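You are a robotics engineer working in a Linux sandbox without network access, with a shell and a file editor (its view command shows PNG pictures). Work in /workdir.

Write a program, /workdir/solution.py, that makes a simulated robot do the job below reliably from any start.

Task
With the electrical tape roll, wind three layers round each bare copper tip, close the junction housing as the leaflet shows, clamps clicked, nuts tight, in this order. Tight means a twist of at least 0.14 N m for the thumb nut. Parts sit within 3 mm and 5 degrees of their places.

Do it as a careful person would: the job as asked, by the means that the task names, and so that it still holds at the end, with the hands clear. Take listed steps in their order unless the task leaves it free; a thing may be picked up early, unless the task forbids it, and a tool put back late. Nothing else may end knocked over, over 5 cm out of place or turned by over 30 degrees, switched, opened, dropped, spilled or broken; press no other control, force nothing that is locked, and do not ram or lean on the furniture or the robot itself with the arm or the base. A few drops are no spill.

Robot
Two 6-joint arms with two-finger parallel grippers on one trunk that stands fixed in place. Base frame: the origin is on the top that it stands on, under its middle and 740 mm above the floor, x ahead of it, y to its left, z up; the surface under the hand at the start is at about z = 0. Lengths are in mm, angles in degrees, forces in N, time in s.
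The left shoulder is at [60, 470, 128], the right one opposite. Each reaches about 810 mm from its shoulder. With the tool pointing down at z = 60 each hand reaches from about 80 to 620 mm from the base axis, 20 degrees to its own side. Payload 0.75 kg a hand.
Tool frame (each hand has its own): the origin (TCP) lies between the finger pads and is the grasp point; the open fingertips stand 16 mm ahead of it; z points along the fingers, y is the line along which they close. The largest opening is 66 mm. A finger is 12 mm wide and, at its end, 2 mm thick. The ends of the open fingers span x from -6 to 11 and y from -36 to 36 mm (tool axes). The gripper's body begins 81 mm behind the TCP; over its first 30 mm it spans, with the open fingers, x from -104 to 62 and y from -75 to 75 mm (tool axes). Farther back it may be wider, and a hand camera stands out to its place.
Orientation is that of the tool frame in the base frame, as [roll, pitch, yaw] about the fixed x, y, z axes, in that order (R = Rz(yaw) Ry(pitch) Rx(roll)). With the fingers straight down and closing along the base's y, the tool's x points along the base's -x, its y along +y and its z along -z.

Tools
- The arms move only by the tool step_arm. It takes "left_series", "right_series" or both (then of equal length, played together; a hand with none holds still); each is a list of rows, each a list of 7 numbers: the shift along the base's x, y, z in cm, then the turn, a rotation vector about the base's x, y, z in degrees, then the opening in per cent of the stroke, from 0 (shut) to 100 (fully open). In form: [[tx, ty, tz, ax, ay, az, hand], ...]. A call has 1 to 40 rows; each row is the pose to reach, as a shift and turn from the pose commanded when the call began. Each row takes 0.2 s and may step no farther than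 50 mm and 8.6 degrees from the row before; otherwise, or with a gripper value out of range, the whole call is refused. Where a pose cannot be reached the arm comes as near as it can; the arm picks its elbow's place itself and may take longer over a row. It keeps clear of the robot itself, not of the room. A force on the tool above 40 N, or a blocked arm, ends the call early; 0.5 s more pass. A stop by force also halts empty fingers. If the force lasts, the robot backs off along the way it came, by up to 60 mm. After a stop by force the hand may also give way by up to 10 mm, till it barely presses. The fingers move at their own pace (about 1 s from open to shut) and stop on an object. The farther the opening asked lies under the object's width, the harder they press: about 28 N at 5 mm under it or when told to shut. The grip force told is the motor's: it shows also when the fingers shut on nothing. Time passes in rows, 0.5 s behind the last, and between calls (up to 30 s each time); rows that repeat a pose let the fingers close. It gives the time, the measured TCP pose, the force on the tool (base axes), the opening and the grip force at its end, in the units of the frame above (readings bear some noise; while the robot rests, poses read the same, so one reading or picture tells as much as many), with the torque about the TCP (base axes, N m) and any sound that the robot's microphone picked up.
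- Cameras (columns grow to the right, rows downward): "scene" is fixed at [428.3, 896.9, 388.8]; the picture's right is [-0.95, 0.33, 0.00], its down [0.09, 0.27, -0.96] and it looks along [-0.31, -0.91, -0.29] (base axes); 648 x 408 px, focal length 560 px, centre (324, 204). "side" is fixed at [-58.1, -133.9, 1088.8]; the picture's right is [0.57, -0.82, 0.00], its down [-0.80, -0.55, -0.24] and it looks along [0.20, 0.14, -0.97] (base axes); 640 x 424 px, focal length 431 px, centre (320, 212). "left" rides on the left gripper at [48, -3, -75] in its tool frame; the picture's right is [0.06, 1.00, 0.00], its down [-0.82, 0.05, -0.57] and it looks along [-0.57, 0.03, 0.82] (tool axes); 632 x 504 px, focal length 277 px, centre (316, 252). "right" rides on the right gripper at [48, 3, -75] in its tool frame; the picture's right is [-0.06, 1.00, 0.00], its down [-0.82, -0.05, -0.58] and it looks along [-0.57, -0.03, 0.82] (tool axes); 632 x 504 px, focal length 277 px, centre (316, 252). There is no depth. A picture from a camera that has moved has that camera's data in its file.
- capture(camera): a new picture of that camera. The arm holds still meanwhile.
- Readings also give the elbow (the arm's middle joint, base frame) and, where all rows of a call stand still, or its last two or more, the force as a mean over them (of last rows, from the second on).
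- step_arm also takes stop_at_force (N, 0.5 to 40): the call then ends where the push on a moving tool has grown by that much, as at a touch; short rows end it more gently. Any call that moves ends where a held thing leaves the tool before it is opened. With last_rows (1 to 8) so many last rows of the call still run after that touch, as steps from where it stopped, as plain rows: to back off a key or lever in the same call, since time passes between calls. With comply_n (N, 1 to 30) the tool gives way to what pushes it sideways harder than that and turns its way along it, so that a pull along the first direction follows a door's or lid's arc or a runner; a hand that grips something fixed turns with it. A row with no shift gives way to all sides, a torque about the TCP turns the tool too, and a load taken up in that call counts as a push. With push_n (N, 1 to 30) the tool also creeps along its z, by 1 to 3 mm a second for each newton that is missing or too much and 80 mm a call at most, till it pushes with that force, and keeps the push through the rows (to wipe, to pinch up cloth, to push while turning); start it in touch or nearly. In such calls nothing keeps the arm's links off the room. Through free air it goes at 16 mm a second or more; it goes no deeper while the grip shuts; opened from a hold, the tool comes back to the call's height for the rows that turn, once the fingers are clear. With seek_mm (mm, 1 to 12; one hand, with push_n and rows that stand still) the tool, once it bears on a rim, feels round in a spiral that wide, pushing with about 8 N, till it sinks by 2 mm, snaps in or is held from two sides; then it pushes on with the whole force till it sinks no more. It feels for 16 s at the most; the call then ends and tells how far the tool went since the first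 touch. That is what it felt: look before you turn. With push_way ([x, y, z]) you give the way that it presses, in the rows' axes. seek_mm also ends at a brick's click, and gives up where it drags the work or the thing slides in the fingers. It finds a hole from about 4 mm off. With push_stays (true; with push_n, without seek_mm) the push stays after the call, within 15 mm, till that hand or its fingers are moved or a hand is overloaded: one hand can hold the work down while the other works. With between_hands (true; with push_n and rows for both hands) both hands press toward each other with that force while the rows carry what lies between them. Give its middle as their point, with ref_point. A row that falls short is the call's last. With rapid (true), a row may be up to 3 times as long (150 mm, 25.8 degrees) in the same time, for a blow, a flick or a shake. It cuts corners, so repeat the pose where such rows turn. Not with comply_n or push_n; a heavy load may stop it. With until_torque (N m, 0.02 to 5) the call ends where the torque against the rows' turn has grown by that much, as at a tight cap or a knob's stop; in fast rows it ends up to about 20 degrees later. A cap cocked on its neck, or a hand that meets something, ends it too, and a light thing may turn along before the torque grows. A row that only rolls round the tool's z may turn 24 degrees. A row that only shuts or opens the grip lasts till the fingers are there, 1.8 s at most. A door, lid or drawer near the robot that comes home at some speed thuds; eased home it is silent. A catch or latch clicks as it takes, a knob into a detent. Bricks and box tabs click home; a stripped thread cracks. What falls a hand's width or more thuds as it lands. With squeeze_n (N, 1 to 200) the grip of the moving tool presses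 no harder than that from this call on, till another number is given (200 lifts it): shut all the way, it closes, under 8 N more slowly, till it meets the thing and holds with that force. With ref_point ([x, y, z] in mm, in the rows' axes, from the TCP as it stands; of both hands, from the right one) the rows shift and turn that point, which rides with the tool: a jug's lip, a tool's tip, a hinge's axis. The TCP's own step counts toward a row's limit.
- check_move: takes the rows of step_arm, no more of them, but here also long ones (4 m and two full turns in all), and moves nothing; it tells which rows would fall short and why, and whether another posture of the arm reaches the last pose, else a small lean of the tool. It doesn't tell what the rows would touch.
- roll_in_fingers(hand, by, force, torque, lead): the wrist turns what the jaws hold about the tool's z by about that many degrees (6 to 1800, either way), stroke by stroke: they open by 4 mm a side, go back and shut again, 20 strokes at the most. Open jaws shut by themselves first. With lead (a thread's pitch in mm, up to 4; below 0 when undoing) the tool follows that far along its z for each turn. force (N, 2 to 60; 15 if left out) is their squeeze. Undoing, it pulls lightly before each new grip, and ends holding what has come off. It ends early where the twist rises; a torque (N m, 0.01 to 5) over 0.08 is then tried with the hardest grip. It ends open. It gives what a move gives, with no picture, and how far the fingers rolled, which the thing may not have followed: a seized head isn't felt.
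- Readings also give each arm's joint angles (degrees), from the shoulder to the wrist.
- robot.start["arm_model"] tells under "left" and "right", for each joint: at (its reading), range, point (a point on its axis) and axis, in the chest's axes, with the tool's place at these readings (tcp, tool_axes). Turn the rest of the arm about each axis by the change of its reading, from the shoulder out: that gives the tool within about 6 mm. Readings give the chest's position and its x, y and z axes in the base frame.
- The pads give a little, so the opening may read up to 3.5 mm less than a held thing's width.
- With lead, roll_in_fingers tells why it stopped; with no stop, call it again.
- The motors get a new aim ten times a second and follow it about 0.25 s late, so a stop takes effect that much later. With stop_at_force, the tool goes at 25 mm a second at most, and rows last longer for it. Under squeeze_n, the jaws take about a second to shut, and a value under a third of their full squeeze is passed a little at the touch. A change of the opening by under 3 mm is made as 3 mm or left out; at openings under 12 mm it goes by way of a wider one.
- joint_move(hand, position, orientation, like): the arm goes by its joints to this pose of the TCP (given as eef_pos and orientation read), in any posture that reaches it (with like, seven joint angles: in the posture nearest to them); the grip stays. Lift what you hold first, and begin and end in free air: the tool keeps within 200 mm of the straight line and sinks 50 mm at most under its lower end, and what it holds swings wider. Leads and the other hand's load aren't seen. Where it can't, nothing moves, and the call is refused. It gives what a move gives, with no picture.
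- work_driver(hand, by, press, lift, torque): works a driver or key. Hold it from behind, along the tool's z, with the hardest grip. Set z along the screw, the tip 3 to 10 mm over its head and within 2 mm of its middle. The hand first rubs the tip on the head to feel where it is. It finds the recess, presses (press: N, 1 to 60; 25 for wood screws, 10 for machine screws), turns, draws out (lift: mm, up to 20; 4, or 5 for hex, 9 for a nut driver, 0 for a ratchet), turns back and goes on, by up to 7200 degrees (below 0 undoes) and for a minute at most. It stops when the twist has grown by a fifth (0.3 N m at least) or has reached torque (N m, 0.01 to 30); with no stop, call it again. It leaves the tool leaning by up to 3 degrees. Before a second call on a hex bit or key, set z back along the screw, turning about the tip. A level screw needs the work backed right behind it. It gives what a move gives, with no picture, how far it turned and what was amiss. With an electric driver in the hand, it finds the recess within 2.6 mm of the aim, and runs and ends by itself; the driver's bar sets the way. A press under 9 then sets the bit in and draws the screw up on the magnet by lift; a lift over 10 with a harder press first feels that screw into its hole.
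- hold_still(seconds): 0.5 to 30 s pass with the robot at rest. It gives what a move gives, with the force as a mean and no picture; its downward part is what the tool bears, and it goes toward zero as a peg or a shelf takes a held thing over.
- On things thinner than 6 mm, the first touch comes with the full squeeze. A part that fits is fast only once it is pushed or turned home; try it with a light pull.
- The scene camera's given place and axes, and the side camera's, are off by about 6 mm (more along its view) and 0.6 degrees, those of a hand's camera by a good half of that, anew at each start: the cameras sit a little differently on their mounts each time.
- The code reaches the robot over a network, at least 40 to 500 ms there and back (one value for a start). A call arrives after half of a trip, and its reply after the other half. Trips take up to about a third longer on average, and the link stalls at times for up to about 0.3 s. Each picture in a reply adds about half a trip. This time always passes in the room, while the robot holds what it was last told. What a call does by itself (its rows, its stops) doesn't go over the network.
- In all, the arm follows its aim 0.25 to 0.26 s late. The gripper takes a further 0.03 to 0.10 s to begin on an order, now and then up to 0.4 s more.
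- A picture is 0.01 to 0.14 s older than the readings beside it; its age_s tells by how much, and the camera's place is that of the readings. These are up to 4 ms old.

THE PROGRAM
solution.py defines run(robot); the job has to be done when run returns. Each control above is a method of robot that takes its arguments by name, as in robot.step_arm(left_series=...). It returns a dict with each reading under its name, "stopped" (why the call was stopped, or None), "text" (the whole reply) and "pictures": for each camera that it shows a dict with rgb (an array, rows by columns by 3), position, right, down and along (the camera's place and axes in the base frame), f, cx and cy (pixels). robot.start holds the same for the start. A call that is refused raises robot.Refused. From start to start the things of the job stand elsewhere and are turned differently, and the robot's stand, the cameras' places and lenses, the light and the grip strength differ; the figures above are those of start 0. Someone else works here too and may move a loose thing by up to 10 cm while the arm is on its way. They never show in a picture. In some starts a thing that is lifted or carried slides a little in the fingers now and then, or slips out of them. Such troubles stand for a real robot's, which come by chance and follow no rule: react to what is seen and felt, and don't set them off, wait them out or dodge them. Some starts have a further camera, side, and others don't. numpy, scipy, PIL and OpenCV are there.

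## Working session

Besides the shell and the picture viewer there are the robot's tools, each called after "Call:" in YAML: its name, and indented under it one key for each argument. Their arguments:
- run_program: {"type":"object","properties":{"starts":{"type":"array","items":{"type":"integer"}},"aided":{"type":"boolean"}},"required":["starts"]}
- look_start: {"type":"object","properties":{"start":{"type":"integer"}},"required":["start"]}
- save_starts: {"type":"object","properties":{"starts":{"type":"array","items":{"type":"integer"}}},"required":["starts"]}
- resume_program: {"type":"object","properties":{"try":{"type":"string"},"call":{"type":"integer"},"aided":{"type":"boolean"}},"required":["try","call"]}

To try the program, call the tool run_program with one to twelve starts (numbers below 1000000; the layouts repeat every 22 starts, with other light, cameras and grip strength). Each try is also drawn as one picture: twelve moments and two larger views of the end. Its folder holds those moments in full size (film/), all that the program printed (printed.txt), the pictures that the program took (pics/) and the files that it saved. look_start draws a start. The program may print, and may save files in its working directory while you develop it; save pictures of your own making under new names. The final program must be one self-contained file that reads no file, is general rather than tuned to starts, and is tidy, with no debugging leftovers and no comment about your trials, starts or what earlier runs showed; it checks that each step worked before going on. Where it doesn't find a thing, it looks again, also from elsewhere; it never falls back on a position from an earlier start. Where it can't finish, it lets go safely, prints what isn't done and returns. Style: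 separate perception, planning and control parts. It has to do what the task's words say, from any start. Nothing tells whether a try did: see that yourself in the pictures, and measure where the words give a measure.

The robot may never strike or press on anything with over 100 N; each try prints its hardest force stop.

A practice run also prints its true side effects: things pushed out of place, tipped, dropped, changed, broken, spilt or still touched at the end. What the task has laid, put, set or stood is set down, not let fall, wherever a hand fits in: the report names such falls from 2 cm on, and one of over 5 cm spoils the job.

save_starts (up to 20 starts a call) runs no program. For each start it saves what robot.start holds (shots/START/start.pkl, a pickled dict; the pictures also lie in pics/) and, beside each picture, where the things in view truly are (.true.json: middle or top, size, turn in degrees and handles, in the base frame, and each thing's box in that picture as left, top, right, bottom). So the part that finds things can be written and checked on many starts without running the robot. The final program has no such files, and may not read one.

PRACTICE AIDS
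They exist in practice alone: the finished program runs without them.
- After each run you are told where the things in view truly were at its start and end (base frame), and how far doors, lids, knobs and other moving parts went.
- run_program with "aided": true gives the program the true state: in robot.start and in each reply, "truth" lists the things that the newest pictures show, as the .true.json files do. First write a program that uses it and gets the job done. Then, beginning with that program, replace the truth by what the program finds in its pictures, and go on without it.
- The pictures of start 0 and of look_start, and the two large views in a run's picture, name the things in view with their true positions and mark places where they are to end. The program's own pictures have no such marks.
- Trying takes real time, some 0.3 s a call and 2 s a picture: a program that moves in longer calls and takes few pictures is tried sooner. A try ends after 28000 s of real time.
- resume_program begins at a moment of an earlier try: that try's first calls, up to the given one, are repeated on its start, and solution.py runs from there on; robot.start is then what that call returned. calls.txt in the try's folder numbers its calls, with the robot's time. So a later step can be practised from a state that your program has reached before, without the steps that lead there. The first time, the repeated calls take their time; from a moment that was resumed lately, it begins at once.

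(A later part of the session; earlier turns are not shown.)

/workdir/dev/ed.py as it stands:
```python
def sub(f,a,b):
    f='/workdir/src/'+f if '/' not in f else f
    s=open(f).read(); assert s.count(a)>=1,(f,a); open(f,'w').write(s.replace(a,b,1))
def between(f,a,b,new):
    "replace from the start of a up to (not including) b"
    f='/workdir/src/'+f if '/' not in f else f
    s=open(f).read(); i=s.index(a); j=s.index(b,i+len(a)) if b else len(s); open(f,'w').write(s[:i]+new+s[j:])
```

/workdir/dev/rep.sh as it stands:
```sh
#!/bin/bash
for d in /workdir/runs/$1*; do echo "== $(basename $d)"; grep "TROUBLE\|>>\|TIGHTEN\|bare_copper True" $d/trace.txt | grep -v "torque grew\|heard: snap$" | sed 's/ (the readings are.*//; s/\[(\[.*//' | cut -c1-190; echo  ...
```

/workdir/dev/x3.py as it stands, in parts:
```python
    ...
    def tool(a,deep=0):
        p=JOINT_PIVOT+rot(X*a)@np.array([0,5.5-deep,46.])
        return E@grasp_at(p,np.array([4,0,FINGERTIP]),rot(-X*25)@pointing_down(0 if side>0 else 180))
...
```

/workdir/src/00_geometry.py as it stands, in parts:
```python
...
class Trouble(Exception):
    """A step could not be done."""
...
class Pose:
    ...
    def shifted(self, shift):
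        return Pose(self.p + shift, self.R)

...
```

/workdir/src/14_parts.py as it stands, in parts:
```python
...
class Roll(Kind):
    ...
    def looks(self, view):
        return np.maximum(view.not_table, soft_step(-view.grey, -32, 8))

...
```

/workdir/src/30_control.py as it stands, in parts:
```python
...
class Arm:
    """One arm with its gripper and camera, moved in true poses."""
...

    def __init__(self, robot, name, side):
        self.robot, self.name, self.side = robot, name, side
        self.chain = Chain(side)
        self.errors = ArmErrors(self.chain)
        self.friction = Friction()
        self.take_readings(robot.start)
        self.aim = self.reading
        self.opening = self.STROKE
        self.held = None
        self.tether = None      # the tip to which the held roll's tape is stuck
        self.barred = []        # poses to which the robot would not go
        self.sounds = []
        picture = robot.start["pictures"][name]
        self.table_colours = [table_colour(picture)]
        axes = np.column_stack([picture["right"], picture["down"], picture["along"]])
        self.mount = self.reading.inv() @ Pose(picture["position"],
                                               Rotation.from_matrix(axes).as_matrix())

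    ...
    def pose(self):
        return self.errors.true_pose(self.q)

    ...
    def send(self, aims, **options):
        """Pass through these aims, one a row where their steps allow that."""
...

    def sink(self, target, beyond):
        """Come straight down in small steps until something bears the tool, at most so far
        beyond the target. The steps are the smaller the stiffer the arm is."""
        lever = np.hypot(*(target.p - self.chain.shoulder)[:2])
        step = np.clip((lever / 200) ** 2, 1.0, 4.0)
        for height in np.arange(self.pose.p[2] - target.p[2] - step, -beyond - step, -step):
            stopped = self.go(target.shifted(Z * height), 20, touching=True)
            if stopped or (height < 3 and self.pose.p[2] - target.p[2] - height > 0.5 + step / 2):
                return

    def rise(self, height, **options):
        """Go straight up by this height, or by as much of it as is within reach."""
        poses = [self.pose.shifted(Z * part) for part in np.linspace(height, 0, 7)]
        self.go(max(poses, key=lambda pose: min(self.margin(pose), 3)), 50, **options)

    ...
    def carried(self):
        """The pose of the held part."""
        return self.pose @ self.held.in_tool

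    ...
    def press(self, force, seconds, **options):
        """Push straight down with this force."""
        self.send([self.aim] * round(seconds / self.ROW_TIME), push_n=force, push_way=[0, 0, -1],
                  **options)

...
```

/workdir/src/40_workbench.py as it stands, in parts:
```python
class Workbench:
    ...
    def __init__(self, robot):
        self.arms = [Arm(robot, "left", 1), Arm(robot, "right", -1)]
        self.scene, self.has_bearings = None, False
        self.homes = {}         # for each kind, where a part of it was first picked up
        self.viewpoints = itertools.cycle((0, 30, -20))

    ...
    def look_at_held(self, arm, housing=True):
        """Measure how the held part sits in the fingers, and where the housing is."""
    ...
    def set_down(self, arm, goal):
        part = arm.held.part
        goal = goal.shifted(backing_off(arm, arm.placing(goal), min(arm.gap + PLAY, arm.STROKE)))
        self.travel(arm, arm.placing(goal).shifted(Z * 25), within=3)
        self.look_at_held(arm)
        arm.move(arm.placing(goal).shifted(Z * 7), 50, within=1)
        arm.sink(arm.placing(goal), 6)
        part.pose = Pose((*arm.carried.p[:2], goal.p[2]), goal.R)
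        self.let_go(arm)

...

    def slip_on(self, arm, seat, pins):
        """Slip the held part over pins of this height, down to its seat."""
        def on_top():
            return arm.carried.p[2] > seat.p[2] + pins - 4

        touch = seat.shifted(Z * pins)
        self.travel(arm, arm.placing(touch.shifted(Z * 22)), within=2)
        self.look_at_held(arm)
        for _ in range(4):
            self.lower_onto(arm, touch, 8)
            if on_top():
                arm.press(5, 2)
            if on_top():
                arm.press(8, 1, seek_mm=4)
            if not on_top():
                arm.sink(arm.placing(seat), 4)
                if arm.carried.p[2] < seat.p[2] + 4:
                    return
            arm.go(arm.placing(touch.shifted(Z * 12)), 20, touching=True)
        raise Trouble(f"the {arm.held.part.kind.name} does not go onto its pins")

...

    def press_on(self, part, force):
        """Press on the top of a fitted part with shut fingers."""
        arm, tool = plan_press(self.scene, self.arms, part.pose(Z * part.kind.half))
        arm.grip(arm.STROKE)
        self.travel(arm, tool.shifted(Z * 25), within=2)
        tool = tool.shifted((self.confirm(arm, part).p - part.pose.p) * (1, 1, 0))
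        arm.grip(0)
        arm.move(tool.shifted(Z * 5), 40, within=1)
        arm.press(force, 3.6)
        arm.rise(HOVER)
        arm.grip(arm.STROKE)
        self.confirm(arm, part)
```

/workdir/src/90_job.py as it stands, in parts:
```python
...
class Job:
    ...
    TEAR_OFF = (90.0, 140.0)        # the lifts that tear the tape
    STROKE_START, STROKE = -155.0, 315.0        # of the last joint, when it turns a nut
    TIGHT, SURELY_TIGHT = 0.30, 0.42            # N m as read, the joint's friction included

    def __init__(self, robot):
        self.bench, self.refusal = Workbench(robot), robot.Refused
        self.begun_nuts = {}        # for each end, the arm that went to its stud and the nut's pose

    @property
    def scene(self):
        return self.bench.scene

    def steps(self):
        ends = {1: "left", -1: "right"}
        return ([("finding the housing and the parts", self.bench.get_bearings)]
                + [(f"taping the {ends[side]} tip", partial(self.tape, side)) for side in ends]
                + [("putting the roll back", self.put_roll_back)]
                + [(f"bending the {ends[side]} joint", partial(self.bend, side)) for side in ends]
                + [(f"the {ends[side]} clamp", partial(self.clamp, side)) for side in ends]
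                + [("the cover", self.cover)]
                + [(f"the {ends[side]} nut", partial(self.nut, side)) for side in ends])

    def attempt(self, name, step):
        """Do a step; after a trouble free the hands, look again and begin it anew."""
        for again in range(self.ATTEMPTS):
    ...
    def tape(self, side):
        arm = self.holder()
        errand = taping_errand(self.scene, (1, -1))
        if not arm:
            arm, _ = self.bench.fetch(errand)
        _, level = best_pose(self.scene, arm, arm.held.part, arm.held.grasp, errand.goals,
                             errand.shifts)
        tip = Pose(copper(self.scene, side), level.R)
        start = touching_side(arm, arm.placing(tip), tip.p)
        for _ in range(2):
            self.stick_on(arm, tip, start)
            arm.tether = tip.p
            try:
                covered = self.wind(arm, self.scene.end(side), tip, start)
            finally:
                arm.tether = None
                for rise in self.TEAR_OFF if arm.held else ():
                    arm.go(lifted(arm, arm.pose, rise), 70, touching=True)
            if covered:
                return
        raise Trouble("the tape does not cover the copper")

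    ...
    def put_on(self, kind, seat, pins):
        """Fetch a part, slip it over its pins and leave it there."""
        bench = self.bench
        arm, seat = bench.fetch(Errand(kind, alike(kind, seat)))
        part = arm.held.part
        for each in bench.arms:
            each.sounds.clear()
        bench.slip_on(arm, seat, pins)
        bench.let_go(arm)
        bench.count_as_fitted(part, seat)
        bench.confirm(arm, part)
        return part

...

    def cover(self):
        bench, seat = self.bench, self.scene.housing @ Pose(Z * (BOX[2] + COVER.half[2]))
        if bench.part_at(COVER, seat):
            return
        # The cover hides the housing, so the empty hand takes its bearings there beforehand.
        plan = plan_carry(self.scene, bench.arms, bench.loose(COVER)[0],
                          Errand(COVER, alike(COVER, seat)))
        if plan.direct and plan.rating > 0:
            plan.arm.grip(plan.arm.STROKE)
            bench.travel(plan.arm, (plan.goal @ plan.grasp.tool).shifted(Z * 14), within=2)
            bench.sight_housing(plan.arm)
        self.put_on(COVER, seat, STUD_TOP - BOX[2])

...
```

Call:
run_program:
  starts: [83,84,85,86,87,96,97,102,103,71]
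  aided: true

```text
start 83: the program ran to its end; ended at 1259 s after 719 calls; force stops 0; side effects: none; picture: runs/025_start83/film.png
truly, at the start (base frame, mm): electrical tape roll middle [23.0, -237.0, 9.0], turned -134.0 degrees; junction housing middle [180.0, 0.0, 29.0], turned -90.0 degrees; junction cover middle [185.0, 294.0, 10.0], turned -109.0 degrees; lead clamp middle [26.0, 146.0, 8.0], turned -40.0 degrees; thumb nut middle [74.0, 92.0, 8.0], turned -26.0 degrees; lead clamp middle [62.0, 221.0, 8.0], turned -16.0 degrees; thumb nut middle [173.0, -329.0, 8.0], turned 40.0 degrees; blue twisted joint middle [194.0, -45.0, 62.0], turned to 0.0 degrees (shut 0.0, open 90.0); jointed plug lead middle [311.0, 281.0, 5.0]; leaflet middle [525.0, 123.0, 133.0], turned -87.0 degrees; red twisted joint middle [166.0, 45.0, 62.0], turned to 0.0 degrees (shut 0.0, open 90.0); taping card middle [495.0, -253.0, 133.0], turned -94.0 degrees; dead lead plug middle [361.0, 490.0, 8.0], turned -175.0 degrees
truly, at the end (base frame, mm): electrical tape roll middle [25.0, -236.0, 9.0], turned -135.0 degrees; junction housing middle [180.0, 0.0, 29.0], turned -90.0 degrees; junction cover middle [180.0, -1.0, 58.0], turned -90.0 degrees; lead clamp middle [180.0, 112.0, 22.0], turned 90.0 degrees; thumb nut middle [180.0, 64.0, 60.0], turned -159.0 degrees; lead clamp middle [180.0, -112.0, 22.0], turned 90.0 degrees; thumb nut middle [180.0, -64.0, 60.0], turned -85.0 degrees; jointed plug lead middle [311.0, 281.0, 5.0]; dead lead plug middle [361.0, 490.0, 8.0], turned -175.0 degrees; taping card middle [495.0, -253.0, 133.0], turned -94.0 degrees
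truly, parts that move: blue twisted joint turns from 0 (shut) to 90 (open) degrees: 0 at the start, 0 to 90 on the way, 90 at the end; red twisted joint turns from 0 (shut) to 90 (open) degrees: 0 at the start, 0 to 90 on the way, 90 at the end
All steps are done.

start 84: the program ran to its end; ended at 1654 s after 761 calls; force stops 0; side effects: none; picture: runs/025_start84/film.png
truly, at the start (base frame, mm): electrical tape roll middle [175.0, -287.0, 9.0], turned 8.0 degrees; junction housing middle [180.0, 0.0, 29.0], turned -90.0 degrees; junction cover middle [163.0, 294.0, 10.0], turned -25.0 degrees; lead clamp middle [92.0, 99.0, 8.0], turned 72.0 degrees; thumb nut middle [30.0, -202.0, 8.0], turned -63.0 degrees; lead clamp middle [84.0, 180.0, 8.0], turned -13.0 degrees; thumb nut middle [325.0, -64.0, 8.0], turned -32.0 degrees; blue twisted joint middle [194.0, -45.0, 62.0], turned to 0.0 degrees (shut 0.0, open 90.0); leaflet middle [529.0, 142.0, 133.0], turned -89.0 degrees; red twisted joint middle [166.0, 45.0, 62.0], turned to 0.0 degrees (shut 0.0, open 90.0); taping card middle [482.0, -266.0, 133.0], turned -79.0 degrees; jointed plug lead middle [310.0, 281.0, 5.0]; dead lead plug middle [361.0, 490.0, 8.0], turned -175.0 degrees
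truly, at the end (base frame, mm): electrical tape roll middle [174.0, -286.0, 9.0], turned 8.0 degrees; junction housing middle [180.0, 0.0, 29.0], turned -90.0 degrees; junction cover middle [180.0, 0.0, 58.0], turned -90.0 degrees; lead clamp middle [180.0, -112.0, 22.0], turned 90.0 degrees; thumb nut middle [180.0, -64.0, 60.0], turned 101.0 degrees; lead clamp middle [180.0, 112.0, 22.0], turned -90.0 degrees; thumb nut middle [180.0, 64.0, 60.0], turned -161.0 degrees; jointed plug lead middle [310.0, 281.0, 5.0]; dead lead plug middle [361.0, 490.0, 8.0], turned -175.0 degrees; taping card middle [482.0, -266.0, 133.0], turned -79.0 degrees; leaflet middle [529.0, 142.0, 133.0], turned -89.0 degrees
truly, parts that move: blue twisted joint turns from 0 (shut) to 90 (open) degrees: 0 at the start, 0 to 90 on the way, 90 at the end; red twisted joint turns from 0 (shut) to 90 (open) degrees: 0 at the start, 0 to 90 on the way, 90 at the end
All steps are done.

start 85: the program ran to its end; ended at 1202 s after 728 calls; force stops 0; side effects: none; picture: runs/025_start85/film.png
truly, at the start (base frame, mm): electrical tape roll middle [16.0, -184.0, 9.0], turned -169.0 degrees; junction housing middle [180.0, 0.0, 29.0], turned -90.0 degrees; junction cover middle [206.0, 334.0, 10.0], turned -95.0 degrees; lead clamp middle [121.0, 219.0, 8.0], turned -20.0 degrees; thumb nut middle [135.0, -302.0, 8.0], turned 17.0 degrees; lead clamp middle [14.0, 193.0, 8.0], turned 162.0 degrees; thumb nut middle [195.0, -272.0, 8.0], turned 9.0 degrees; blue twisted joint middle [194.0, -45.0, 62.0], turned to 0.0 degrees (shut 0.0, open 90.0); leaflet middle [525.0, 143.0, 133.0], turned -88.0 degrees; taping card middle [471.0, -247.0, 133.0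], turned -91.0 degrees; red twisted joint middle [166.0, 45.0, 62.0], turned to 0.0 degrees (shut 0.0, open 90.0); jointed plug lead middle [311.0, 281.0, 5.0]; dead lead plug middle [361.0, 490.0, 8.0], turned -175.0 degrees
truly, at the end (base frame, mm): electrical tape roll middle [17.0, -184.0, 9.0], turned -170.0 degrees; junction housing middle [180.0, 0.0, 29.0], turned -90.0 degrees; junction cover middle [180.0, 0.0, 58.0], turned -90.0 degrees; lead clamp middle [180.0, -112.0, 22.0], turned 90.0 degrees; thumb nut middle [180.0, -64.0, 60.0], turned -127.0 degrees; lead clamp middle [180.0, 112.0, 22.0], turned -90.0 degrees; thumb nut middle [180.0, 64.0, 60.0], turned -135.0 degrees; jointed plug lead middle [311.0, 281.0, 5.0]; dead lead plug middle [361.0, 490.0, 8.0], turned -175.0 degrees; taping card middle [471.0, -247.0, 133.0], turned -91.0 degrees; leaflet middle [525.0, 143.0, 133.0], turned -88.0 degrees
truly, parts that move: blue twisted joint turns from 0 (shut) to 90 (open) degrees: 0 at the start, 0 to 90 on the way, 90 at the end; red twisted joint turns from 0 (shut) to 90 (open) degrees: 0 at the start, 0 to 90 on the way, 90 at the end
All steps are done.

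start 86: the program ran to its end; ended at 1321 s after 747 calls; force stops 1, the hardest at 47 N; side effects: none; picture: runs/025_start86/film.png
truly, at the start (base frame, mm): electrical tape roll middle [-1.0, -143.0, 9.0], turned 63.0 degrees; junction housing middle [180.0, -100.0, 29.0], turned -90.0 degrees; junction cover middle [229.0, 212.0, 10.0], turned -106.0 degrees; lead clamp middle [41.0, 169.0, 8.0], turned 70.0 degrees; thumb nut middle [243.0, -418.0, 8.0], turned -55.0 degrees; lead clamp middle [97.0, 257.0, 8.0], turned -70.0 degrees; thumb nut middle [158.0, -375.0, 8.0], turned -36.0 degrees; dead lead plug middle [361.0, 390.0, 8.0], turned -175.0 degrees; taping card middle [499.0, -314.0, 133.0], turned -95.0 degrees; blue twisted joint middle [194.0, -145.0, 62.0], turned to 0.0 degrees (shut 0.0, open 90.0); jointed plug lead middle [310.0, 181.0, 5.0]; red twisted joint middle [166.0, -55.0, 62.0], turned to 0.0 degrees (shut 0.0, open 90.0); leaflet middle [498.0, 69.0, 133.0], turned -84.0 degrees
truly, at the end (base frame, mm): electrical tape roll middle [2.0, -143.0, 9.0], turned 67.0 degrees; junction housing middle [180.0, -100.0, 29.0], turned -90.0 degrees; junction cover middle [180.0, -101.0, 58.0], turned -90.0 degrees; lead clamp middle [180.0, -212.0, 22.0], turned 90.0 degrees; thumb nut middle [180.0, -36.0, 60.0], turned -160.0 degrees; lead clamp middle [180.0, 12.0, 22.0], turned 90.0 degrees; thumb nut middle [180.0, -164.0, 60.0], turned 180.0 degrees; dead lead plug middle [361.0, 390.0, 8.0], turned -175.0 degrees; jointed plug lead middle [310.0, 181.0, 5.0]; taping card middle [499.0, -314.0, 133.0], turned -95.0 degrees; blue twisted joint middle [194.0, -107.0, 24.0], turned to 90.0 degrees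 (shut 0.0, open 90.0); red twisted joint middle [166.0, -93.0, 24.0], turned to 90.0 degrees (shut 0.0, open 90.0)
truly, parts that move: blue twisted joint turns from 0 (shut) to 90 (open) degrees: 0 at the start, 0 to 90 on the way, 90 at the end; red twisted joint turns from 0 (shut) to 90 (open) degrees: 0 at the start, 0 to 90 on the way, 90 at the end
All steps are done.

start 87: the program ran to its end; ended at 1257 s after 705 calls; force stops 0; side effects: none; picture: runs/025_start87/film.png
truly, at the start (base frame, mm): electrical tape roll middle [15.0, -293.0, 9.0], turned -116.0 degrees; junction housing middle [180.0, 0.0, 29.0], turned -90.0 degrees; junction cover middle [169.0, 303.0, 10.0], turned -165.0 degrees; lead clamp middle [319.0, 3.0, 8.0], turned 0.0 degrees; thumb nut middle [266.0, -256.0, 8.0], turned -130.0 degrees; lead clamp middle [73.0, 86.0, 8.0], turned -47.0 degrees; thumb nut middle [64.0, -204.0, 8.0], turned 13.0 degrees; red twisted joint middle [166.0, 45.0, 62.0], turned to 0.0 degrees (shut 0.0, open 90.0); blue twisted joint middle [194.0, -45.0, 62.0], turned to 0.0 degrees (shut 0.0, open 90.0); taping card middle [496.0, -217.0, 133.0], turned -74.0 degrees; leaflet middle [522.0, 207.0, 133.0], turned -86.0 degrees; jointed plug lead middle [310.0, 281.0, 5.0]
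truly, at the end (base frame, mm): electrical tape roll middle [19.0, -294.0, 9.0], turned -116.0 degrees; junction housing middle [180.0, 0.0, 29.0], turned -90.0 degrees; junction cover middle [180.0, -1.0, 58.0], turned 90.0 degrees; lead clamp middle [180.0, 112.0, 22.0], turned -90.0 degrees; thumb nut middle [180.0, 64.0, 60.0], turned 65.0 degrees; lead clamp middle [180.0, -112.0, 22.0], turned -89.0 degrees; thumb nut middle [180.0, -64.0, 60.0], turned -172.0 degrees; jointed plug lead middle [310.0, 281.0, 5.0]; dead lead plug middle [361.0, 490.0, 8.0], turned -175.0 degrees; taping card middle [496.0, -217.0, 133.0], turned -74.0 degrees; leaflet middle [522.0, 207.0, 133.0], turned -86.0 degrees
truly, parts that move: red twisted joint turns from 0 (shut) to 90 (open) degrees: 0 at the start, 0 to 90 on the way, 90 at the end; blue twisted joint turns from 0 (shut) to 90 (open) degrees: 0 at the start, 0 to 90 on the way, 90 at the end
All steps are done.

start 96: the program ran to its end; ended at 1313 s after 765 calls; force stops 2, the hardest at 49 N; side effects: none; picture: runs/025_start96/film.png
truly, at the start (base frame, mm): electrical tape roll middle [17.0, -235.0, 9.0], turned 29.0 degrees; junction housing middle [180.0, -100.0, 29.0], turned -90.0 degrees; junction cover middle [218.0, 195.0, 10.0], turned -110.0 degrees; lead clamp middle [26.0, 121.0, 8.0], turned -90.0 degrees; thumb nut middle [19.0, -161.0, 8.0], turned 149.0 degrees; lead clamp middle [78.0, 223.0, 8.0], turned -132.0 degrees; thumb nut middle [234.0, -395.0, 8.0], turned -42.0 degrees; dead lead plug middle [361.0, 390.0, 8.0], turned -175.0 degrees; blue twisted joint middle [194.0, -145.0, 62.0], turned to 0.0 degrees (shut 0.0, open 90.0); jointed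 plug lead middle [311.0, 181.0, 5.0]; taping card middle [538.0, -334.0, 133.0], turned -90.0 degrees; red twisted joint middle [166.0, -55.0, 62.0], turned to 0.0 degrees (shut 0.0, open 90.0); leaflet middle [520.0, 84.0, 133.0], turned -89.0 degrees
truly, at the end (base frame, mm): electrical tape roll middle [19.0, -237.0, 9.0], turned 28.0 degrees; junction housing middle [180.0, -100.0, 29.0], turned -90.0 degrees; junction cover middle [179.0, -101.0, 58.0], turned -90.0 degrees; lead clamp middle [180.0, -212.0, 22.0], turned -90.0 degrees; thumb nut middle [180.0, -36.0, 60.0], turned -48.0 degrees; lead clamp middle [180.0, 12.0, 22.0], turned -90.0 degrees; thumb nut middle [180.0, -164.0, 60.0], turned -129.0 degrees; dead lead plug middle [361.0, 390.0, 8.0], turned -175.0 degrees; jointed plug lead middle [311.0, 181.0, 5.0]; blue twisted joint middle [194.0, -107.0, 24.0], turned to 90.0 degrees (shut 0.0, open 90.0); taping card middle [538.0, -334.0, 133.0], turned -90.0 degrees; red twisted joint middle [166.0, -93.0, 24.0], turned to 90.0 degrees (shut 0.0, open 90.0)
truly, parts that move: blue twisted joint turns from 0 (shut) to 90 (open) degrees: 0 at the start, 0 to 90 on the way, 90 at the end; red twisted joint turns from 0 (shut) to 90 (open) degrees: 0 at the start, 0 to 90 on the way, 90 at the end
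All steps are done.

start 97: the program ran to its end; ended at 1324 s after 764 calls; force stops 0; side effects: none; picture: runs/025_start97/film.png
truly, at the start (base frame, mm): electrical tape roll middle [39.0, -326.0, 9.0], turned -61.0 degrees; junction housing middle [180.0, 0.0, 29.0], turned -90.0 degrees; junction cover middle [238.0, 447.0, 10.0], turned -55.0 degrees; lead clamp middle [88.0, 230.0, 8.0], turned -123.0 degrees; thumb nut middle [43.0, -105.0, 8.0], turned 116.0 degrees; lead clamp middle [20.0, 280.0, 8.0], turned -42.0 degrees; thumb nut middle [92.0, -173.0, 8.0], turned 148.0 degrees; blue twisted joint middle [194.0, -45.0, 62.0], turned to 0.0 degrees (shut 0.0, open 90.0); red twisted joint middle [166.0, 45.0, 62.0], turned to 0.0 degrees (shut 0.0, open 90.0); leaflet middle [496.0, 99.0, 133.0], turned -88.0 degrees; dead lead plug middle [361.0, 490.0, 8.0], turned -175.0 degrees; jointed plug lead middle [310.0, 281.0, 5.0]; taping card middle [492.0, -294.0, 133.0], turned -81.0 degrees
truly, at the end (base frame, mm): electrical tape roll middle [39.0, -327.0, 9.0], turned 17.0 degrees; junction housing middle [180.0, 0.0, 29.0], turned -90.0 degrees; junction cover middle [179.0, 0.0, 58.0], turned 90.0 degrees; lead clamp middle [180.0, 112.0, 22.0], turned 90.0 degrees; thumb nut middle [180.0, -64.0, 60.0], turned 57.0 degrees; lead clamp middle [180.0, -112.0, 22.0], turned 91.0 degrees; thumb nut middle [180.0, 64.0, 60.0], turned -40.0 degrees; jointed plug lead middle [310.0, 281.0, 5.0]; dead lead plug middle [361.0, 490.0, 8.0], turned -175.0 degrees; taping card middle [492.0, -294.0, 133.0], turned -81.0 degrees; leaflet middle [496.0, 99.0, 133.0], turned -88.0 degrees
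truly, parts that move: blue twisted joint turns from 0 (shut) to 90 (open) degrees: 0 at the start, 0 to 90 on the way, 90 at the end; red twisted joint turns from 0 (shut) to 90 (open) degrees: 0 at the start, 0 to 90 on the way, 90 at the end
Trouble with the left clamp: the right hand was held up: hand out of reach, approached as far as the arm can: row 1 (row 1: the arm would meet the robot's body; short by 28.0 mm and 1.0 degrees)
All steps are done.

start 102: the program ran to its end; ended at 1267 s after 698 calls; force stops 0; side effects: none; picture: runs/025_start102/film.png
truly, at the start (base frame, mm): electrical tape roll middle [49.0, -289.0, 9.0], turned -30.0 degrees; junction housing middle [180.0, 0.0, 29.0], turned -90.0 degrees; junction cover middle [56.0, 210.0, 10.0], turned -173.0 degrees; lead clamp middle [278.0, -56.0, 8.0], turned -16.0 degrees; thumb nut middle [198.0, -353.0, 8.0], turned -50.0 degrees; lead clamp middle [48.0, 328.0, 8.0], turned 35.0 degrees; thumb nut middle [272.0, -298.0, 8.0], turned -119.0 degrees; dead lead plug middle [361.0, 490.0, 8.0], turned -175.0 degrees; jointed plug lead middle [311.0, 281.0, 5.0]; taping card middle [503.0, -280.0, 133.0], turned -104.0 degrees; leaflet middle [492.0, 147.0, 133.0], turned -89.0 degrees; blue twisted joint middle [194.0, -45.0, 62.0], turned to 0.0 degrees (shut 0.0, open 90.0)
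truly, at the end (base frame, mm): electrical tape roll middle [53.0, -287.0, 9.0], turned -27.0 degrees; junction housing middle [180.0, 0.0, 29.0], turned -90.0 degrees; junction cover middle [180.0, -1.0, 58.0], turned -90.0 degrees; lead clamp middle [180.0, 112.0, 22.0], turned 90.0 degrees; thumb nut middle [180.0, -64.0, 60.0], turned -168.0 degrees; lead clamp middle [180.0, -112.0, 22.0], turned -90.0 degrees; thumb nut middle [180.0, 64.0, 60.0], turned 93.0 degrees; jointed plug lead middle [311.0, 281.0, 5.0]; dead lead plug middle [361.0, 490.0, 8.0], turned -175.0 degrees; taping card middle [503.0, -280.0, 133.0], turned -104.0 degrees; leaflet middle [492.0, 147.0, 133.0], turned -89.0 degrees
truly, parts that move: blue twisted joint turns from 0 (shut) to 90 (open) degrees: 0 at the start, 0 to 90 on the way, 90 at the end; red twisted joint turns from 0 (shut) to 90 (open) degrees: 0 at the start, 0 to 90 on the way, 90 at the end
All steps are done.

start 103: the program ran to its end; ended at 1379 s after 767 calls; force stops 2, the hardest at 50 N; side effects: none; picture: runs/025_start103/film.png
truly, at the start (base frame, mm): electrical tape roll middle [60.0, -325.0, 9.0], turned -130.0 degrees; junction housing middle [180.0, -100.0, 29.0], turned -90.0 degrees; junction cover middle [104.0, 223.0, 10.0], turned -173.0 degrees; lead clamp middle [112.0, 114.0, 8.0], turned -109.0 degrees; thumb nut middle [270.0, -483.0, 8.0], turned 104.0 degrees; lead clamp middle [51.0, -110.0, 8.0], turned 146.0 degrees; thumb nut middle [191.0, -542.0, 8.0], turned 102.0 degrees; taping card middle [478.0, -354.0, 133.0], turned -88.0 degrees; dead lead plug middle [361.0, 390.0, 8.0], turned -175.0 degrees; blue twisted joint middle [194.0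, -145.0, 62.0], turned to 0.0 degrees (shut 0.0, open 90.0); jointed plug lead middle [310.0, 181.0, 5.0]
truly, at the end (base frame, mm): electrical tape roll middle [63.0, -325.0, 9.0], turned -131.0 degrees; junction housing middle [180.0, -100.0, 29.0], turned -90.0 degrees; junction cover middle [179.0, -100.0, 58.0], turned 90.0 degrees; lead clamp middle [180.0, -212.0, 22.0], turned -90.0 degrees; thumb nut middle [180.0, -36.0, 60.0], turned 17.0 degrees; lead clamp middle [180.0, 12.0, 22.0], turned 90.0 degrees; thumb nut middle [180.0, -164.0, 60.0], turned 93.0 degrees; dead lead plug middle [361.0, 390.0, 8.0], turned -175.0 degrees; taping card middle [478.0, -354.0, 133.0], turned -88.0 degrees; jointed plug lead middle [310.0, 181.0, 5.0]; blue twisted joint middle [194.0, -107.0, 24.0], turned to 90.0 degrees (shut 0.0, open 90.0); red twisted joint middle [166.0, -93.0, 24.0], turned to 90.0 degrees (shut 0.0, open 90.0)
truly, parts that move: blue twisted joint turns from 0 (shut) to 90 (open) degrees: 0 at the start, 0 to 90 on the way, 90 at the end; red twisted joint turns from 0 (shut) to 90 (open) degrees: 0 at the start, 0 to 90 on the way, 90 at the end
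All steps are done.

start 71: the program ran to its end; ended at 1339 s after 742 calls; force stops 1, the hardest at 49 N; side effects: none; picture: runs/025_start71/film.png
truly, at the start (base frame, mm): electrical tape roll middle [287.0, -429.0, 9.0], turned -38.0 degrees; junction housing middle [180.0, -100.0, 29.0], turned -90.0 degrees; junction cover middle [262.0, 208.0, 10.0], turned -83.0 degrees; lead clamp middle [99.0, 106.0, 8.0], turned -89.0 degrees; thumb nut middle [81.0, -343.0, 8.0], turned 135.0 degrees; lead clamp middle [94.0, 184.0, 8.0], turned -146.0 degrees; thumb nut middle [29.0, -234.0, 8.0], turned 112.0 degrees; dead lead plug middle [361.0, 390.0, 8.0], turned -175.0 degrees; taping card middle [520.0, -406.0, 133.0], turned -89.0 degrees; blue twisted joint middle [194.0, -145.0, 62.0], turned to 0.0 degrees (shut 0.0, open 90.0); jointed plug lead middle [311.0, 181.0, 5.0]
truly, at the end (base frame, mm): electrical tape roll middle [287.0, -427.0, 9.0], turned -41.0 degrees; junction housing middle [180.0, -100.0, 29.0], turned -90.0 degrees; junction cover middle [179.0, -100.0, 58.0], turned -90.0 degrees; lead clamp middle [180.0, -212.0, 22.0], turned -90.0 degrees; thumb nut middle [180.0, -164.0, 60.0], turned 3.0 degrees; lead clamp middle [180.0, 12.0, 22.0], turned 90.0 degrees; thumb nut middle [180.0, -36.0, 60.0], turned -117.0 degrees; dead lead plug middle [361.0, 390.0, 8.0], turned -175.0 degrees; jointed plug lead middle [311.0, 181.0, 5.0]; taping card middle [520.0, -406.0, 133.0], turned -89.0 degrees
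truly, parts that move: blue twisted joint turns from 0 (shut) to 90 (open) degrees: 0 at the start, 0 to 90 on the way, 90 at the end; red twisted joint turns from 0 (shut) to 90 (open) degrees: 0 at the start, 0 to 87.7 on the way, 87.7 at the end
Trouble with the right nut: the thumb nut has left the fingers
All steps are done.
```

```bash
cd /workdir && dev/rep.sh 025 | sed 's/), (/ /g; s/, /:/g' | sed 's/ -\?0\.[0-9]*:3[0-9]\.[0-9]//g'; grep -n "^plan\|STEP\|TROUBLE" runs/025_start97/trace.txt | cut -c1-150 | head -20;  n=$(grep -n "TROUBLE" runs/025_start97/trace.txt | head -1 | cut -d: -f1); sed -n "$((n-5)),$((n+3))p" runs/025_start97/trace.txt | cut -c1-170
```

```text
== 025_start102
TIGHTEN True z 60.5 [(-0.01:33.0 0.07:19.8 0.31:19.8 0.37:19.8 0.5:19.8)]
TIGHTEN True z 60.4 [(0.04:33.0 0.06:19.8 0.28:19.8 0.29:19.8 0.33:19.8 0.35:19.8 0.46:19.8)]
looks again: 1 picks: 9 presses: 0
== 025_start103
  >> 680.9 l the left tool went since the first touch: [0.4:0.4:0.1]
  >> 845.3 r stopped in row 6 (right hand): the force on the tool passed its limit at 50 N
  >> 857.6 r heard: snap | stopped in row 4 (right hand): the force on the tool passed its limit at 49 N
TIGHTEN True z 60.7 [(-0.03:32.9 -0.02:19.9 0.35:19.9 0.38:19.9 0.41:20.4)]
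TIGHTEN True z 60.0 [(0.0:32.9 -0.05:19.7 0.19:19.7 0.27:19.7 0.41:19.7 0.45:19.7)]
looks again: 1 picks: 10 presses: 2
== 025_start71
  >> 841.7 r heard: snap | stopped in row 5 (right hand): the force on the tool passed its limit at 49 N
TIGHTEN True z 60.4 [(-0.04:32.8 0.03:19.9 0.38:19.9 0.46:19.9)]
  >> 1126.7 r heard: thud | stopped in row 4 (right hand): the held thing left the tool; the commanded pose is now the measured one
TROUBLE the right nut Trouble('the thumb nut has left the fingers') 1127.5
TIGHTEN True z 60.4 [(0.04:32.9 0.08:19.7 0.37:19.7 0.35:19.7 0.48:19.8)]
looks again: 2 picks: 10 presses: 0
== 025_start83
TIGHTEN True z 60.4 [(-0.03:32.8 0.07:19.8 0.34:19.8 0.38:19.8 0.47:19.8)]
TIGHTEN True z 60.6 [(-0.03:32.9 -0.03:19.6 0.36:19.6 0.45:19.6)]
looks again: 1 picks: 9 presses: 0
== 025_start84
TIGHTEN False z 60.7 [(0.09:19.6 0.09:19.6 0.08:19.6 0.09:19.6 0.1:19.6 0.09:19.6 0.1:19.6 0.12:19.6 0.03:19.6)]
TIGHTEN True z 60.3 [(-0.02:32.9 0.05:19.6 0.37:19.6 0.44:19.6)]
TIGHTEN True z 60.4 [(0.0:32.9 0.05:19.6 0.21:19.6 0.35:19.6 0.39:19.6 0.46:19.6)]
looks again: 1 picks: 10 presses: 1
== 025_start85
TIGHTEN True z 60.6 [(-0.01:33.0 -0.03:19.6 0.27:19.8 0.33:19.8 0.38:19.8 0.39:19.8 0.51:19.8)]
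TIGHTEN True z 60.5 [(-0.02:32.9 -0.03:19.8 0.27:19.8 0.35:19.8 0.46:19.8)]
looks again: 2 picks: 9 presses: 0
== 025_start86
  >> 819.6 r heard: pop
  >> 846.2 r heard: snap | stopped in row 5 (right hand): the force on the tool passed its limit at 47 N
TIGHTEN True z 60.3 [(-0.01:32.8 0.11:19.8 0.35:19.8 0.5:19.9)]
TIGHTEN True z 59.9 [(-0.01:32.8 0.0:19.7 0.31:19.8 0.37:19.8 0.4:20.0 0.38:20.4)]
looks again: 1 picks: 10 presses: 1
== 025_start87
TIGHTEN True z 60.5 [(-0.02:32.8 0.02:19.7 0.35:19.7 0.44:19.7)]
TIGHTEN True z 60.2 [(-0.04:33.0 0.08:19.6 0.31:19.6 0.36:19.6 0.4:19.6 0.49:19.7)]
looks again: 1 picks: 9 presses: 0
== 025_start96
  >> 882.2 r stopped in row 6 (right hand): the force on the tool passed its limit at 49 N
  >> 895.4 r heard: snap | stopped in row 5 (right hand): the force on the tool passed its limit at 48 N
TIGHTEN True z 60.4 [(-0.01:32.9 0.0:19.8 0.34:19.8 0.35:19.9 0.34:20.3)]
TIGHTEN True z 60.2 [(0.0:32.9 0.02:19.8 0.23:19.8 0.3:19.8 0.33:19.8 0.36:19.8 0.35:20.1 0.39:20.3)]
looks again: 1 picks: 10 presses: 0
== 025_start97
  >> 581.7 r right hand out of reach:approached as far as the arm can: row 1 (row 1: the arm would meet the robot's body; short by 28.0 mm and 1.0 degrees)
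TROUBLE the left clamp Trouble("the right hand was held up: hand out of reach:approached as far as the arm can: row 1 (row 1: the arm would meet the robot's body; short by 28.0 mm and 1.0 d
TIGHTEN True z 60.4 [(-0.05:32.9 0.01:19.9 0.37:19.9 0.38:19.9 0.34:20.3 0.35:20.6)]
TIGHTEN True z 59.8 [(0.05:32.9 -0.01:19.9 0.28:19.9 0.37:19.9 0.38:19.9 0.34:19.9 0.38:20.3 0.37:20.6)]
looks again: 2 picks: 10 presses: 0
1:STEP finding the housing and the parts 0.0 09:16:06 102 MB
186:STEP taping the left tip 71.5 09:17:18 285 MB
187:plan tape roll [  39.  -327.     8.6] -> 7.8 right stop [300.    0.    8.5] 49 [ 0.  -0.5 -0.9] [-0.3  0.4 -0.9] 15.0s
222:plan tape roll [300.9   1.8   8.5] -> 7.8 left direct [179.2   0.1   0. ] 49 [-0.1 -0.3 -1. ] [ 0.2 -0.2 -1. ] 1.9s
507:STEP taping the right tip 281.9 09:21:32 285 MB
762:STEP putting the roll back 422.7 09:24:37 285 MB
775:plan tape roll [300.3 -82.    8.5] -> 9.1 right direct [  41.4 -327.9    8.8] 49 [-0.1  0.5 -0.9] [ 0.  -0.5 -0.9] 1.1s
821:STEP bending the left joint 491.2 09:25:48 285 MB
838:STEP bending the right joint 517.2 09:26:09 285 MB
855:STEP the left clamp 545.7 09:26:32 285 MB
856:plan lead clamp [ 16.  280.5   7.8] -> 6.9 left stop [160. 240.   8.] 40 [-0. -0. -1.] [-0. -0. -1.] 49.8s
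857:plan lead clamp [ 85.1 226.4   6.9] -> 7.5 right stop [ 160. -220.   10.] 40 [ 0.4  0.7 -0.6] [-0.6  0.3 -0.8] 45.8s
862:TROUBLE the left clamp Trouble("the right hand was held up: hand out of reach, approached as far as the arm can: row 1 (row 1: the arm would meet 
1002:STEP the left clamp 625.7 09:29:16 327 MB
1003:plan lead clamp [ 15.4 280.1   7.3] -> 6.8 left stop [160. 240.   8.] 40 [-0. -0. -1.] [-0. -0. -1.] 47.1s
1004:plan lead clamp [ 85.7 231.2   7.6] -> 6.8 left stop [120. 200.   8.] 40 [-0.  0. -1.] [ 0. -0. -1.] 52.6s
1051:plan lead clamp [160.1 240.    8. ] -> 7.0 left stop [160. 240.  10.] 40 [-0.6  0.3 -0.8] [-0.7 -0.4 -0.6] 16.8s
1052:plan lead clamp [ 85.7 231.2   7.6] -> 4.2 left direct [178.6 112.6  21.9] 40 [ 0.4  0.6 -0.6] [ 0.  -0.6 -0.8] 47.5s
1145:STEP the right clamp 799.7 09:34:48 327 MB
1146:plan lead clamp [160.1 240.    8. ] -> 7.0 left stop [340. 140.  10.] 40 [-0.6  0.3 -0.8] [ 0.4  0.7 -0.6] 19.6s
plan lead clamp [ 85.1 226.4   6.9] -> 7.5 right stop [ 160. -220.   10.] 40 [ 0.4  0.7 -0.6] [-0.6  0.3 -0.8] 45.8s
  . 577.2 r grip<pick 3 [198.1  -4.6 102.7] F [ 1.1  1.1 -1.1] g 53.9 
  . 580.9 r travel<pick 15 [ 84.6 219.2 108.5] F [ -0.5 -10.    0.7] g 53.9 
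  >> 581.7 r right hand out of reach, approached as far as the arm can: row 1 (row 1: the arm would meet the robot's body; short by 28.0 mm and 1.0 degrees)
  . 582.4 r travel<pick 3 [ 85.2 219.6 109.3] F [ 0.9 -3.9 -0.6] g 53.9 
TROUBLE the left clamp Trouble("the right hand was held up: hand out of reach, approached as far as the arm can: row 1 (row 1: the arm would meet the robot's body; short 
  . 583.6 r grip<let_go 3 [ 85.5 219.6 111.5] F [ 1.5 -8.6 -1.5] g 66.1 
  . 585.8 r rise<let_go 8 [ 85.4 220.2 150.6] F [ 0.1  0.3 -2.9] g 66.1 
  . 587.7 r park<free_hands 5 [128.8 178.  249.5] F [ 0.2  1.3 -3.5] g 66.1 
```

```bash
cd /workdir && n=$(grep -n "heard: pop" runs/025_start86/trace.txt | head -1 | cut -d: -f1); sed -n "$((n-22)),$((n+32))p" runs/025_start86/trace.txt | cut -c1-170; for s in 96 103; do grep "press<press_on" runs/025_start$s/trace.txt | cut -c1-120; grep -B3 "passed its limit" runs/025_start$s/trace.txt | grep "^  \." | cut -c1-120; done
```

```text
   fit lead clamp off [-0.1  0.9  0.8  0.3  0.2 -0.1] 0.86 121
   housing [-0.52 -0.48 -0.24  0.06 -0.13  0.02] 0.89 325
  . 800.7 r align<lower_onto 4 [ 177.1 -211.1   51.8] F [ 1.2 -0.8  3.6] g 39.6 
  . 801.7 r align<lower_onto 2 [ 178.8 -210.6   55.8] F [ 1.1  2.3 -2.4] g 39.6 
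  . 803.0 r align<lower_onto 3 [ 179.  -210.5   51. ] F [-0.3 -0.1  2.7] g 39.6 
  . 804.0 r align<lower_onto 2 [ 177.6 -211.2   54.3] F [ 1.2  1.7 -1.2] g 39.6 
#90 r look_at_held<align [ 177.6 -211.2   54.3] t 804.0
   fit lead clamp off [-0.1  0.7  1.  -0.   0.3  0.2] 0.86 124
   fit lead clamp off [-0.2  0.5  1.1 -0.2  0.3  0.3] 0.85 123
   housing [-0.1   0.44  0.05 -0.1   0.01 -0.  ] 0.81 246
  . 805.7 r lower_onto<slip_on 4 [ 178.1 -211.5   47.2] F [0.7 0.9 3.6] g 39.5 
  . 806.8 r lower_onto<slip_on 2 [ 178.5 -210.3   50. ] F [ 0.9  2.8 -1.7] g 39.4 
  . 807.8 r lower_onto<slip_on 2 [ 179.  -210.7   47.2] F [-0.3  0.4  2. ] g 39.4 
  . 808.8 r lower_onto<slip_on 2 [ 179.2 -210.5   49.9] F [ 1.8  2.9 -2.1] g 39.4 
  . 809.9 r lower_onto<slip_on 2 [ 178.6 -211.1   46.4] F [-0.5 -1.4  2.4] g 39.4 
  . 810.9 r lower_onto<slip_on 2 [ 178.8 -209.5   49.1] F [ 1.8  2.3 -2.1] g 39.4 
  . 812.0 r lower_onto<slip_on 2 [ 179.  -210.    48.9] F [1.2 0.3 0.3] g 39.4 
  . 813.0 r lower_onto<slip_on 2 [ 178.4 -210.6   49.1] F [ 0.1 -1.1  0.5] g 39.4 
  . 815.1 r lower_onto<slip_on 7 [ 178.6 -210.2   40.6] F [-1.3 -4.1 14.7] g 39.4 
  . 816.1 r sink<slip_on 2 [ 178.6 -210.2   40.6] F [ 0.6 -4.9 14.9] g 39.4 
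  >> 817.4 r heard: snap
  . 817.4 r sink<slip_on 3 [ 178.3 -210.3   39.5] F [-2.1 -8.9 20.3] g 39.4 
  >> 819.6 r heard: pop
  . 819.6 r slip_on<put_on 8 [ 176.2 -211.3   57.2] F [ 0.1 -0.5 -3.6] g 39.4 
  . 820.6 r align<lower_onto 2 [ 177.4 -210.6   51. ] F [-0.9  0.4  2.5] g 39.4 
  . 821.7 r align<lower_onto 2 [ 178.5 -211.    53.3] F [ 1.4  1.8 -0.9] g 39.4 
#91 r look_at_held<align [ 178.5 -211.    53.3] t 821.7
   fit lead clamp off [ 0.  -0.4 -3.1  0.3  0.1  0.1] 0.95 141
   fit lead clamp off [-0.1  0.4 -3.9 -0.2  0.2  0.4] 0.94 141
   housing [-0.12 -0.13  0.01  0.02  0.02 -0.07] 0.81 251
  . 823.0 r align<lower_onto 2 [ 176.3 -211.2   56.2] F [ 0.6 -0.1 -3.8] g 39.4 
  . 824.0 r align<lower_onto 2 [ 177.2 -209.3   57. ] F [-1.   0.3  0.7] g 39.4 
#92 r look_at_held<align [ 177.2 -209.3   57. ] t 824.0
   fit lead clamp off [-0.1 -0.2 -3.2  0.5  0.4  0.5] 0.89 133
   fit lead clamp off [-0.1  0.6 -4.  -0.8  0.6  0.7] 0.91 137
   housing [ 0.13 -0.1   0.09 -0.01  0.01  0.01] 0.83 237
  . 825.6 r lower_onto<slip_on 3 [ 177.8 -210.8   50.7] F [-0.3 -0.9  2. ] g 39.4 
  . 826.6 r lower_onto<slip_on 2 [ 178.1 -210.4   54. ] F [ 2.1  3.2 -3. ] g 39.4 
  . 827.6 r lower_onto<slip_on 2 [ 177.4 -209.3   52.2] F [-2.2 -0.8  1.6] g 39.4 
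  . 828.7 r lower_onto<slip_on 2 [ 178.6 -210.7   53.3] F [ 1.8  1.5 -2.6] g 39.4 
  . 829.9 r lower_onto<slip_on 3 [ 178.6 -209.8   52.5] F [-2.2 -0.8  1. ] g 39.4 
  . 832.0 r lower_onto<slip_on 7 [ 178.5 -209.7   41. ] F [0.2 0.2 3. ] g 39.4 
  . 833.0 r sink<slip_on 2 [ 178.5 -209.7   40.7] F [-1.6 -6.3 18.4] g 39.4 
  . 834.3 r grip<let_go 3 [ 177.8 -209.4   39.1] F [-1.9  1.5 -0.6] g 53.4 
  . 836.5 r rise<let_go 8 [ 177.8 -209.8   81.7] F [-0.2 -0.2 -3.9] g 53.4 
#93 r measure_fitted<confirm [ 177.8 -209.8   81.7] t 836.5
   fit lead clamp off [ 0.3 -0.   0.6 -0.   0.5 -0.1] 0.90 173
  . 838.1 r grip<press_on 3 [ 178.  -210.    81.8] F [-2.3 -1.2 -1. ] g 66.0 
  . 839.7 r travel<press_on 5 [ 178.3 -206.9   72.6] F [-2.2 -5.4 -0.9] g 66.0 
#94 r measure_fitted<confirm [ 178.3 -206.9   72.6] t 839.7
   fit lead clamp off [ 0.4  0.3  0.7  0.2  0.4 -0.2] 0.88 165
  . 842.0 r grip<press_on 7 [ 178.4 -207.1   72.6] F [ 0.4  0.2 -2.7] g 0.0 
  . 843.6 r press_on<clamp 5 [ 179.8 -206.    54.1] F [1.  0.4 1.4] g 0.0 
  . 844.6 r press_on<clamp 2 [ 178.3 -206.    52.8] F [-0.4 -0.6  1.1] g 0.0 
  >> 846.2 r heard: snap | stopped in row 5 (right hand): the force on the tool passed its limit at 47 N (the readings are from after the stop); the commanded pose is now
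  . 740.7 l press<press_on 18 [180.3   6.3  49.5] F [ 0.1  3.  -1.5] g 0.0 {'push_n': 30, 'push_way': [0, 0, -1]}
  . 883.0 r press<press_on 18 [ 177.8 -202.6   51.5] F [-0.4 -1.6  3.9] g 0.0 {'push_n': 30, 'push_way': [0, 0, -1]}
  . 896.2 r press<press_on 18 [ 175.6 -209.    50.6] F [-0.4 -1.7 -0.9] g 0.0 {'push_n': 30, 'push_way': [0, 0, -1]}
  . 878.7 r press_on<clamp 5 [ 174.4 -210.2   52.3] F [0.5 0.8 2. ] g 0.0 
  . 879.6 r press_on<clamp 2 [ 174.4 -210.4   52.2] F [ 0.2 -1.  -2.7] g 0.0 
  . 880.6 r press_on<clamp 2 [ 175.2 -208.6   54.1] F [ 0.6  1.5 -1.7] g 0.0 
  . 892.5 r grip<press_on 7 [ 175.4 -208.8   72.4] F [ 0.4 -1.6 -0.9] g 0.0 
  . 894.0 r press_on<clamp 5 [ 174.5 -208.9   53.1] F [1.1 1.7 1.5] g 0.0 
  . 697.6 l press<press_on 18 [174.2   6.9  49.7] F [-0.5  1.5 -0.3] g 0.0 {'push_n': 30, 'push_way': [0, 0, -1]}
  . 846.1 r press<press_on 18 [ 172.3 -202.8   51.1] F [-0.4 -2.4 -0.8] g 0.0 {'push_n': 30, 'push_way': [0, 0, -1]}
  . 858.5 r press<press_on 18 [ 169.6 -209.6   49.9] F [-1.1 -1.1 -0.4] g 0.0 {'push_n': 30, 'push_way': [0, 0, -1]}
  . 840.9 r grip<press_on 7 [ 168.6 -210.6   74. ] F [-0.4 -3.5  0.4] g 0.0 
  . 842.5 r press_on<clamp 5 [ 166.6 -210.    51.1] F [0.6 0.1 2.7] g 0.0 
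  . 843.7 r press_on<clamp 3 [ 169.4 -209.1   52.6] F [ 0.3  1.2 -3.4] g 0.0 
  . 854.7 r grip<press_on 7 [ 169.1 -207.9   73.4] F [ 1.2  0.1 -1.2] g 0.0 
  . 856.3 r press_on<clamp 5 [ 167.9 -209.6   51.4] F [0.6 1.7 2.4] g 0.0 
```

```bash
cd /workdir && cat > /tmp/e7.py <<'EOF'
exec(open('/workdir/dev/ed.py').read())
C,W,J='30_control.py','40_workbench.py','90_job.py'
between(C,'    def sink(','        for height in np.arange(self.pose','''    @property
    def soft_step(self):
        """A step down that adds a few newtons in touch: the nearer the shoulder, the smaller."""
        return np.clip((np.hypot(*(self.reading.p - self.chain.shoulder)[:2]) / 200) ** 2, 1.0, 4.0)

    def sink(self, target, beyond):
        """Come straight down until something bears the tool, at most so far beyond the target."""
        step = self.soft_step
''')
sub(C,'    def rise(self','''    def bear_down(self, lowest, done):
        """Press down harder step by step until done() holds, the robot's force limit is met
        or the tool has sunk to the lowest height."""
        for _ in range(18):
            stopped = self.send([self.aim.shifted(-Z * self.soft_step)] * 2)
            if stopped or done() or self.pose.p[2] < lowest:
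                return

    def rise(self''')
s=open('/workdir/src/'+C).read().replace('soft_step','gentle_step');open('/workdir/src/'+C,'w').write(s)
sub(W,'if arm.carried.p[2] < seat.p[2] + 4:','if self.clicked() or arm.carried.p[2] < seat.p[2] + 5:')
sub(W,'    def slip_on(self','''    def clicked(self):
        """Whether the part that was slipped on last has snapped home and not popped off again."""
        heard = re.findall("snap|click|pop", " ".join(self.sounds))
        return bool(heard) and heard[-1] != "pop"

    def slip_on(self''')
sub(W,'''        self.look_at_held(arm)
        for _ in range(4):''','''        self.look_at_held(arm)
        self.sounds.clear()
        for _ in range(4):''')
sub(W,'''        self.arms = [Arm(robot, "left", 1), Arm(robot, "right", -1)]''','''        self.sounds = []
        self.arms = [Arm(robot, "left", 1, self.sounds), Arm(robot, "right", -1, self.sounds)]''')
sub(C,'''    def __init__(self, robot, name, side):
        self.robot, self.name, self.side = robot, name, side''','''    def __init__(self, robot, name, side, sounds):
        self.robot, self.name, self.side = robot, name, side''')
sub(C,'        self.sounds = []\n','        self.sounds = sounds    # what the microphone has picked up\n')
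sub(W,'''    def press_on(self, part, force):
        """Press on the top of a fitted part with shut fingers."""''','''    def press_on(self, part):
        """Press on the top of a fitted part with shut fingers until it clicks."""''')
sub(W,'arm.press(force, 3.6)','arm.bear_down(tool.p[2] - 12, self.clicked)')
sub(J,'''        for each in bench.arms:
            each.sounds.clear()
''','')
between(J,'''        for _ in range(2):
            self.bench.press_on''','\n    def cover(','''        for _ in range(2):
            if not self.bench.clicked():
                self.bench.press_on(part)
        if not self.bench.clicked():
            raise Trouble("the clamp does not click")
''')
EOF
python /tmp/e7.py; cat runs/02[35]*/trace.txt | grep -o "heard: [a-z ,]*" | sort | uniq -c; cat dev/fake.py | sed -n 1,200p | grep -n "snap"
```

```text
      1 heard: pop
     32 heard: snap
      9 heard: snap 
      1 heard: thud 
33:        return s.out('heard: snap' if o.get('push_n')==30 else '', 'torque' if 'until_torque' in o else None)
```

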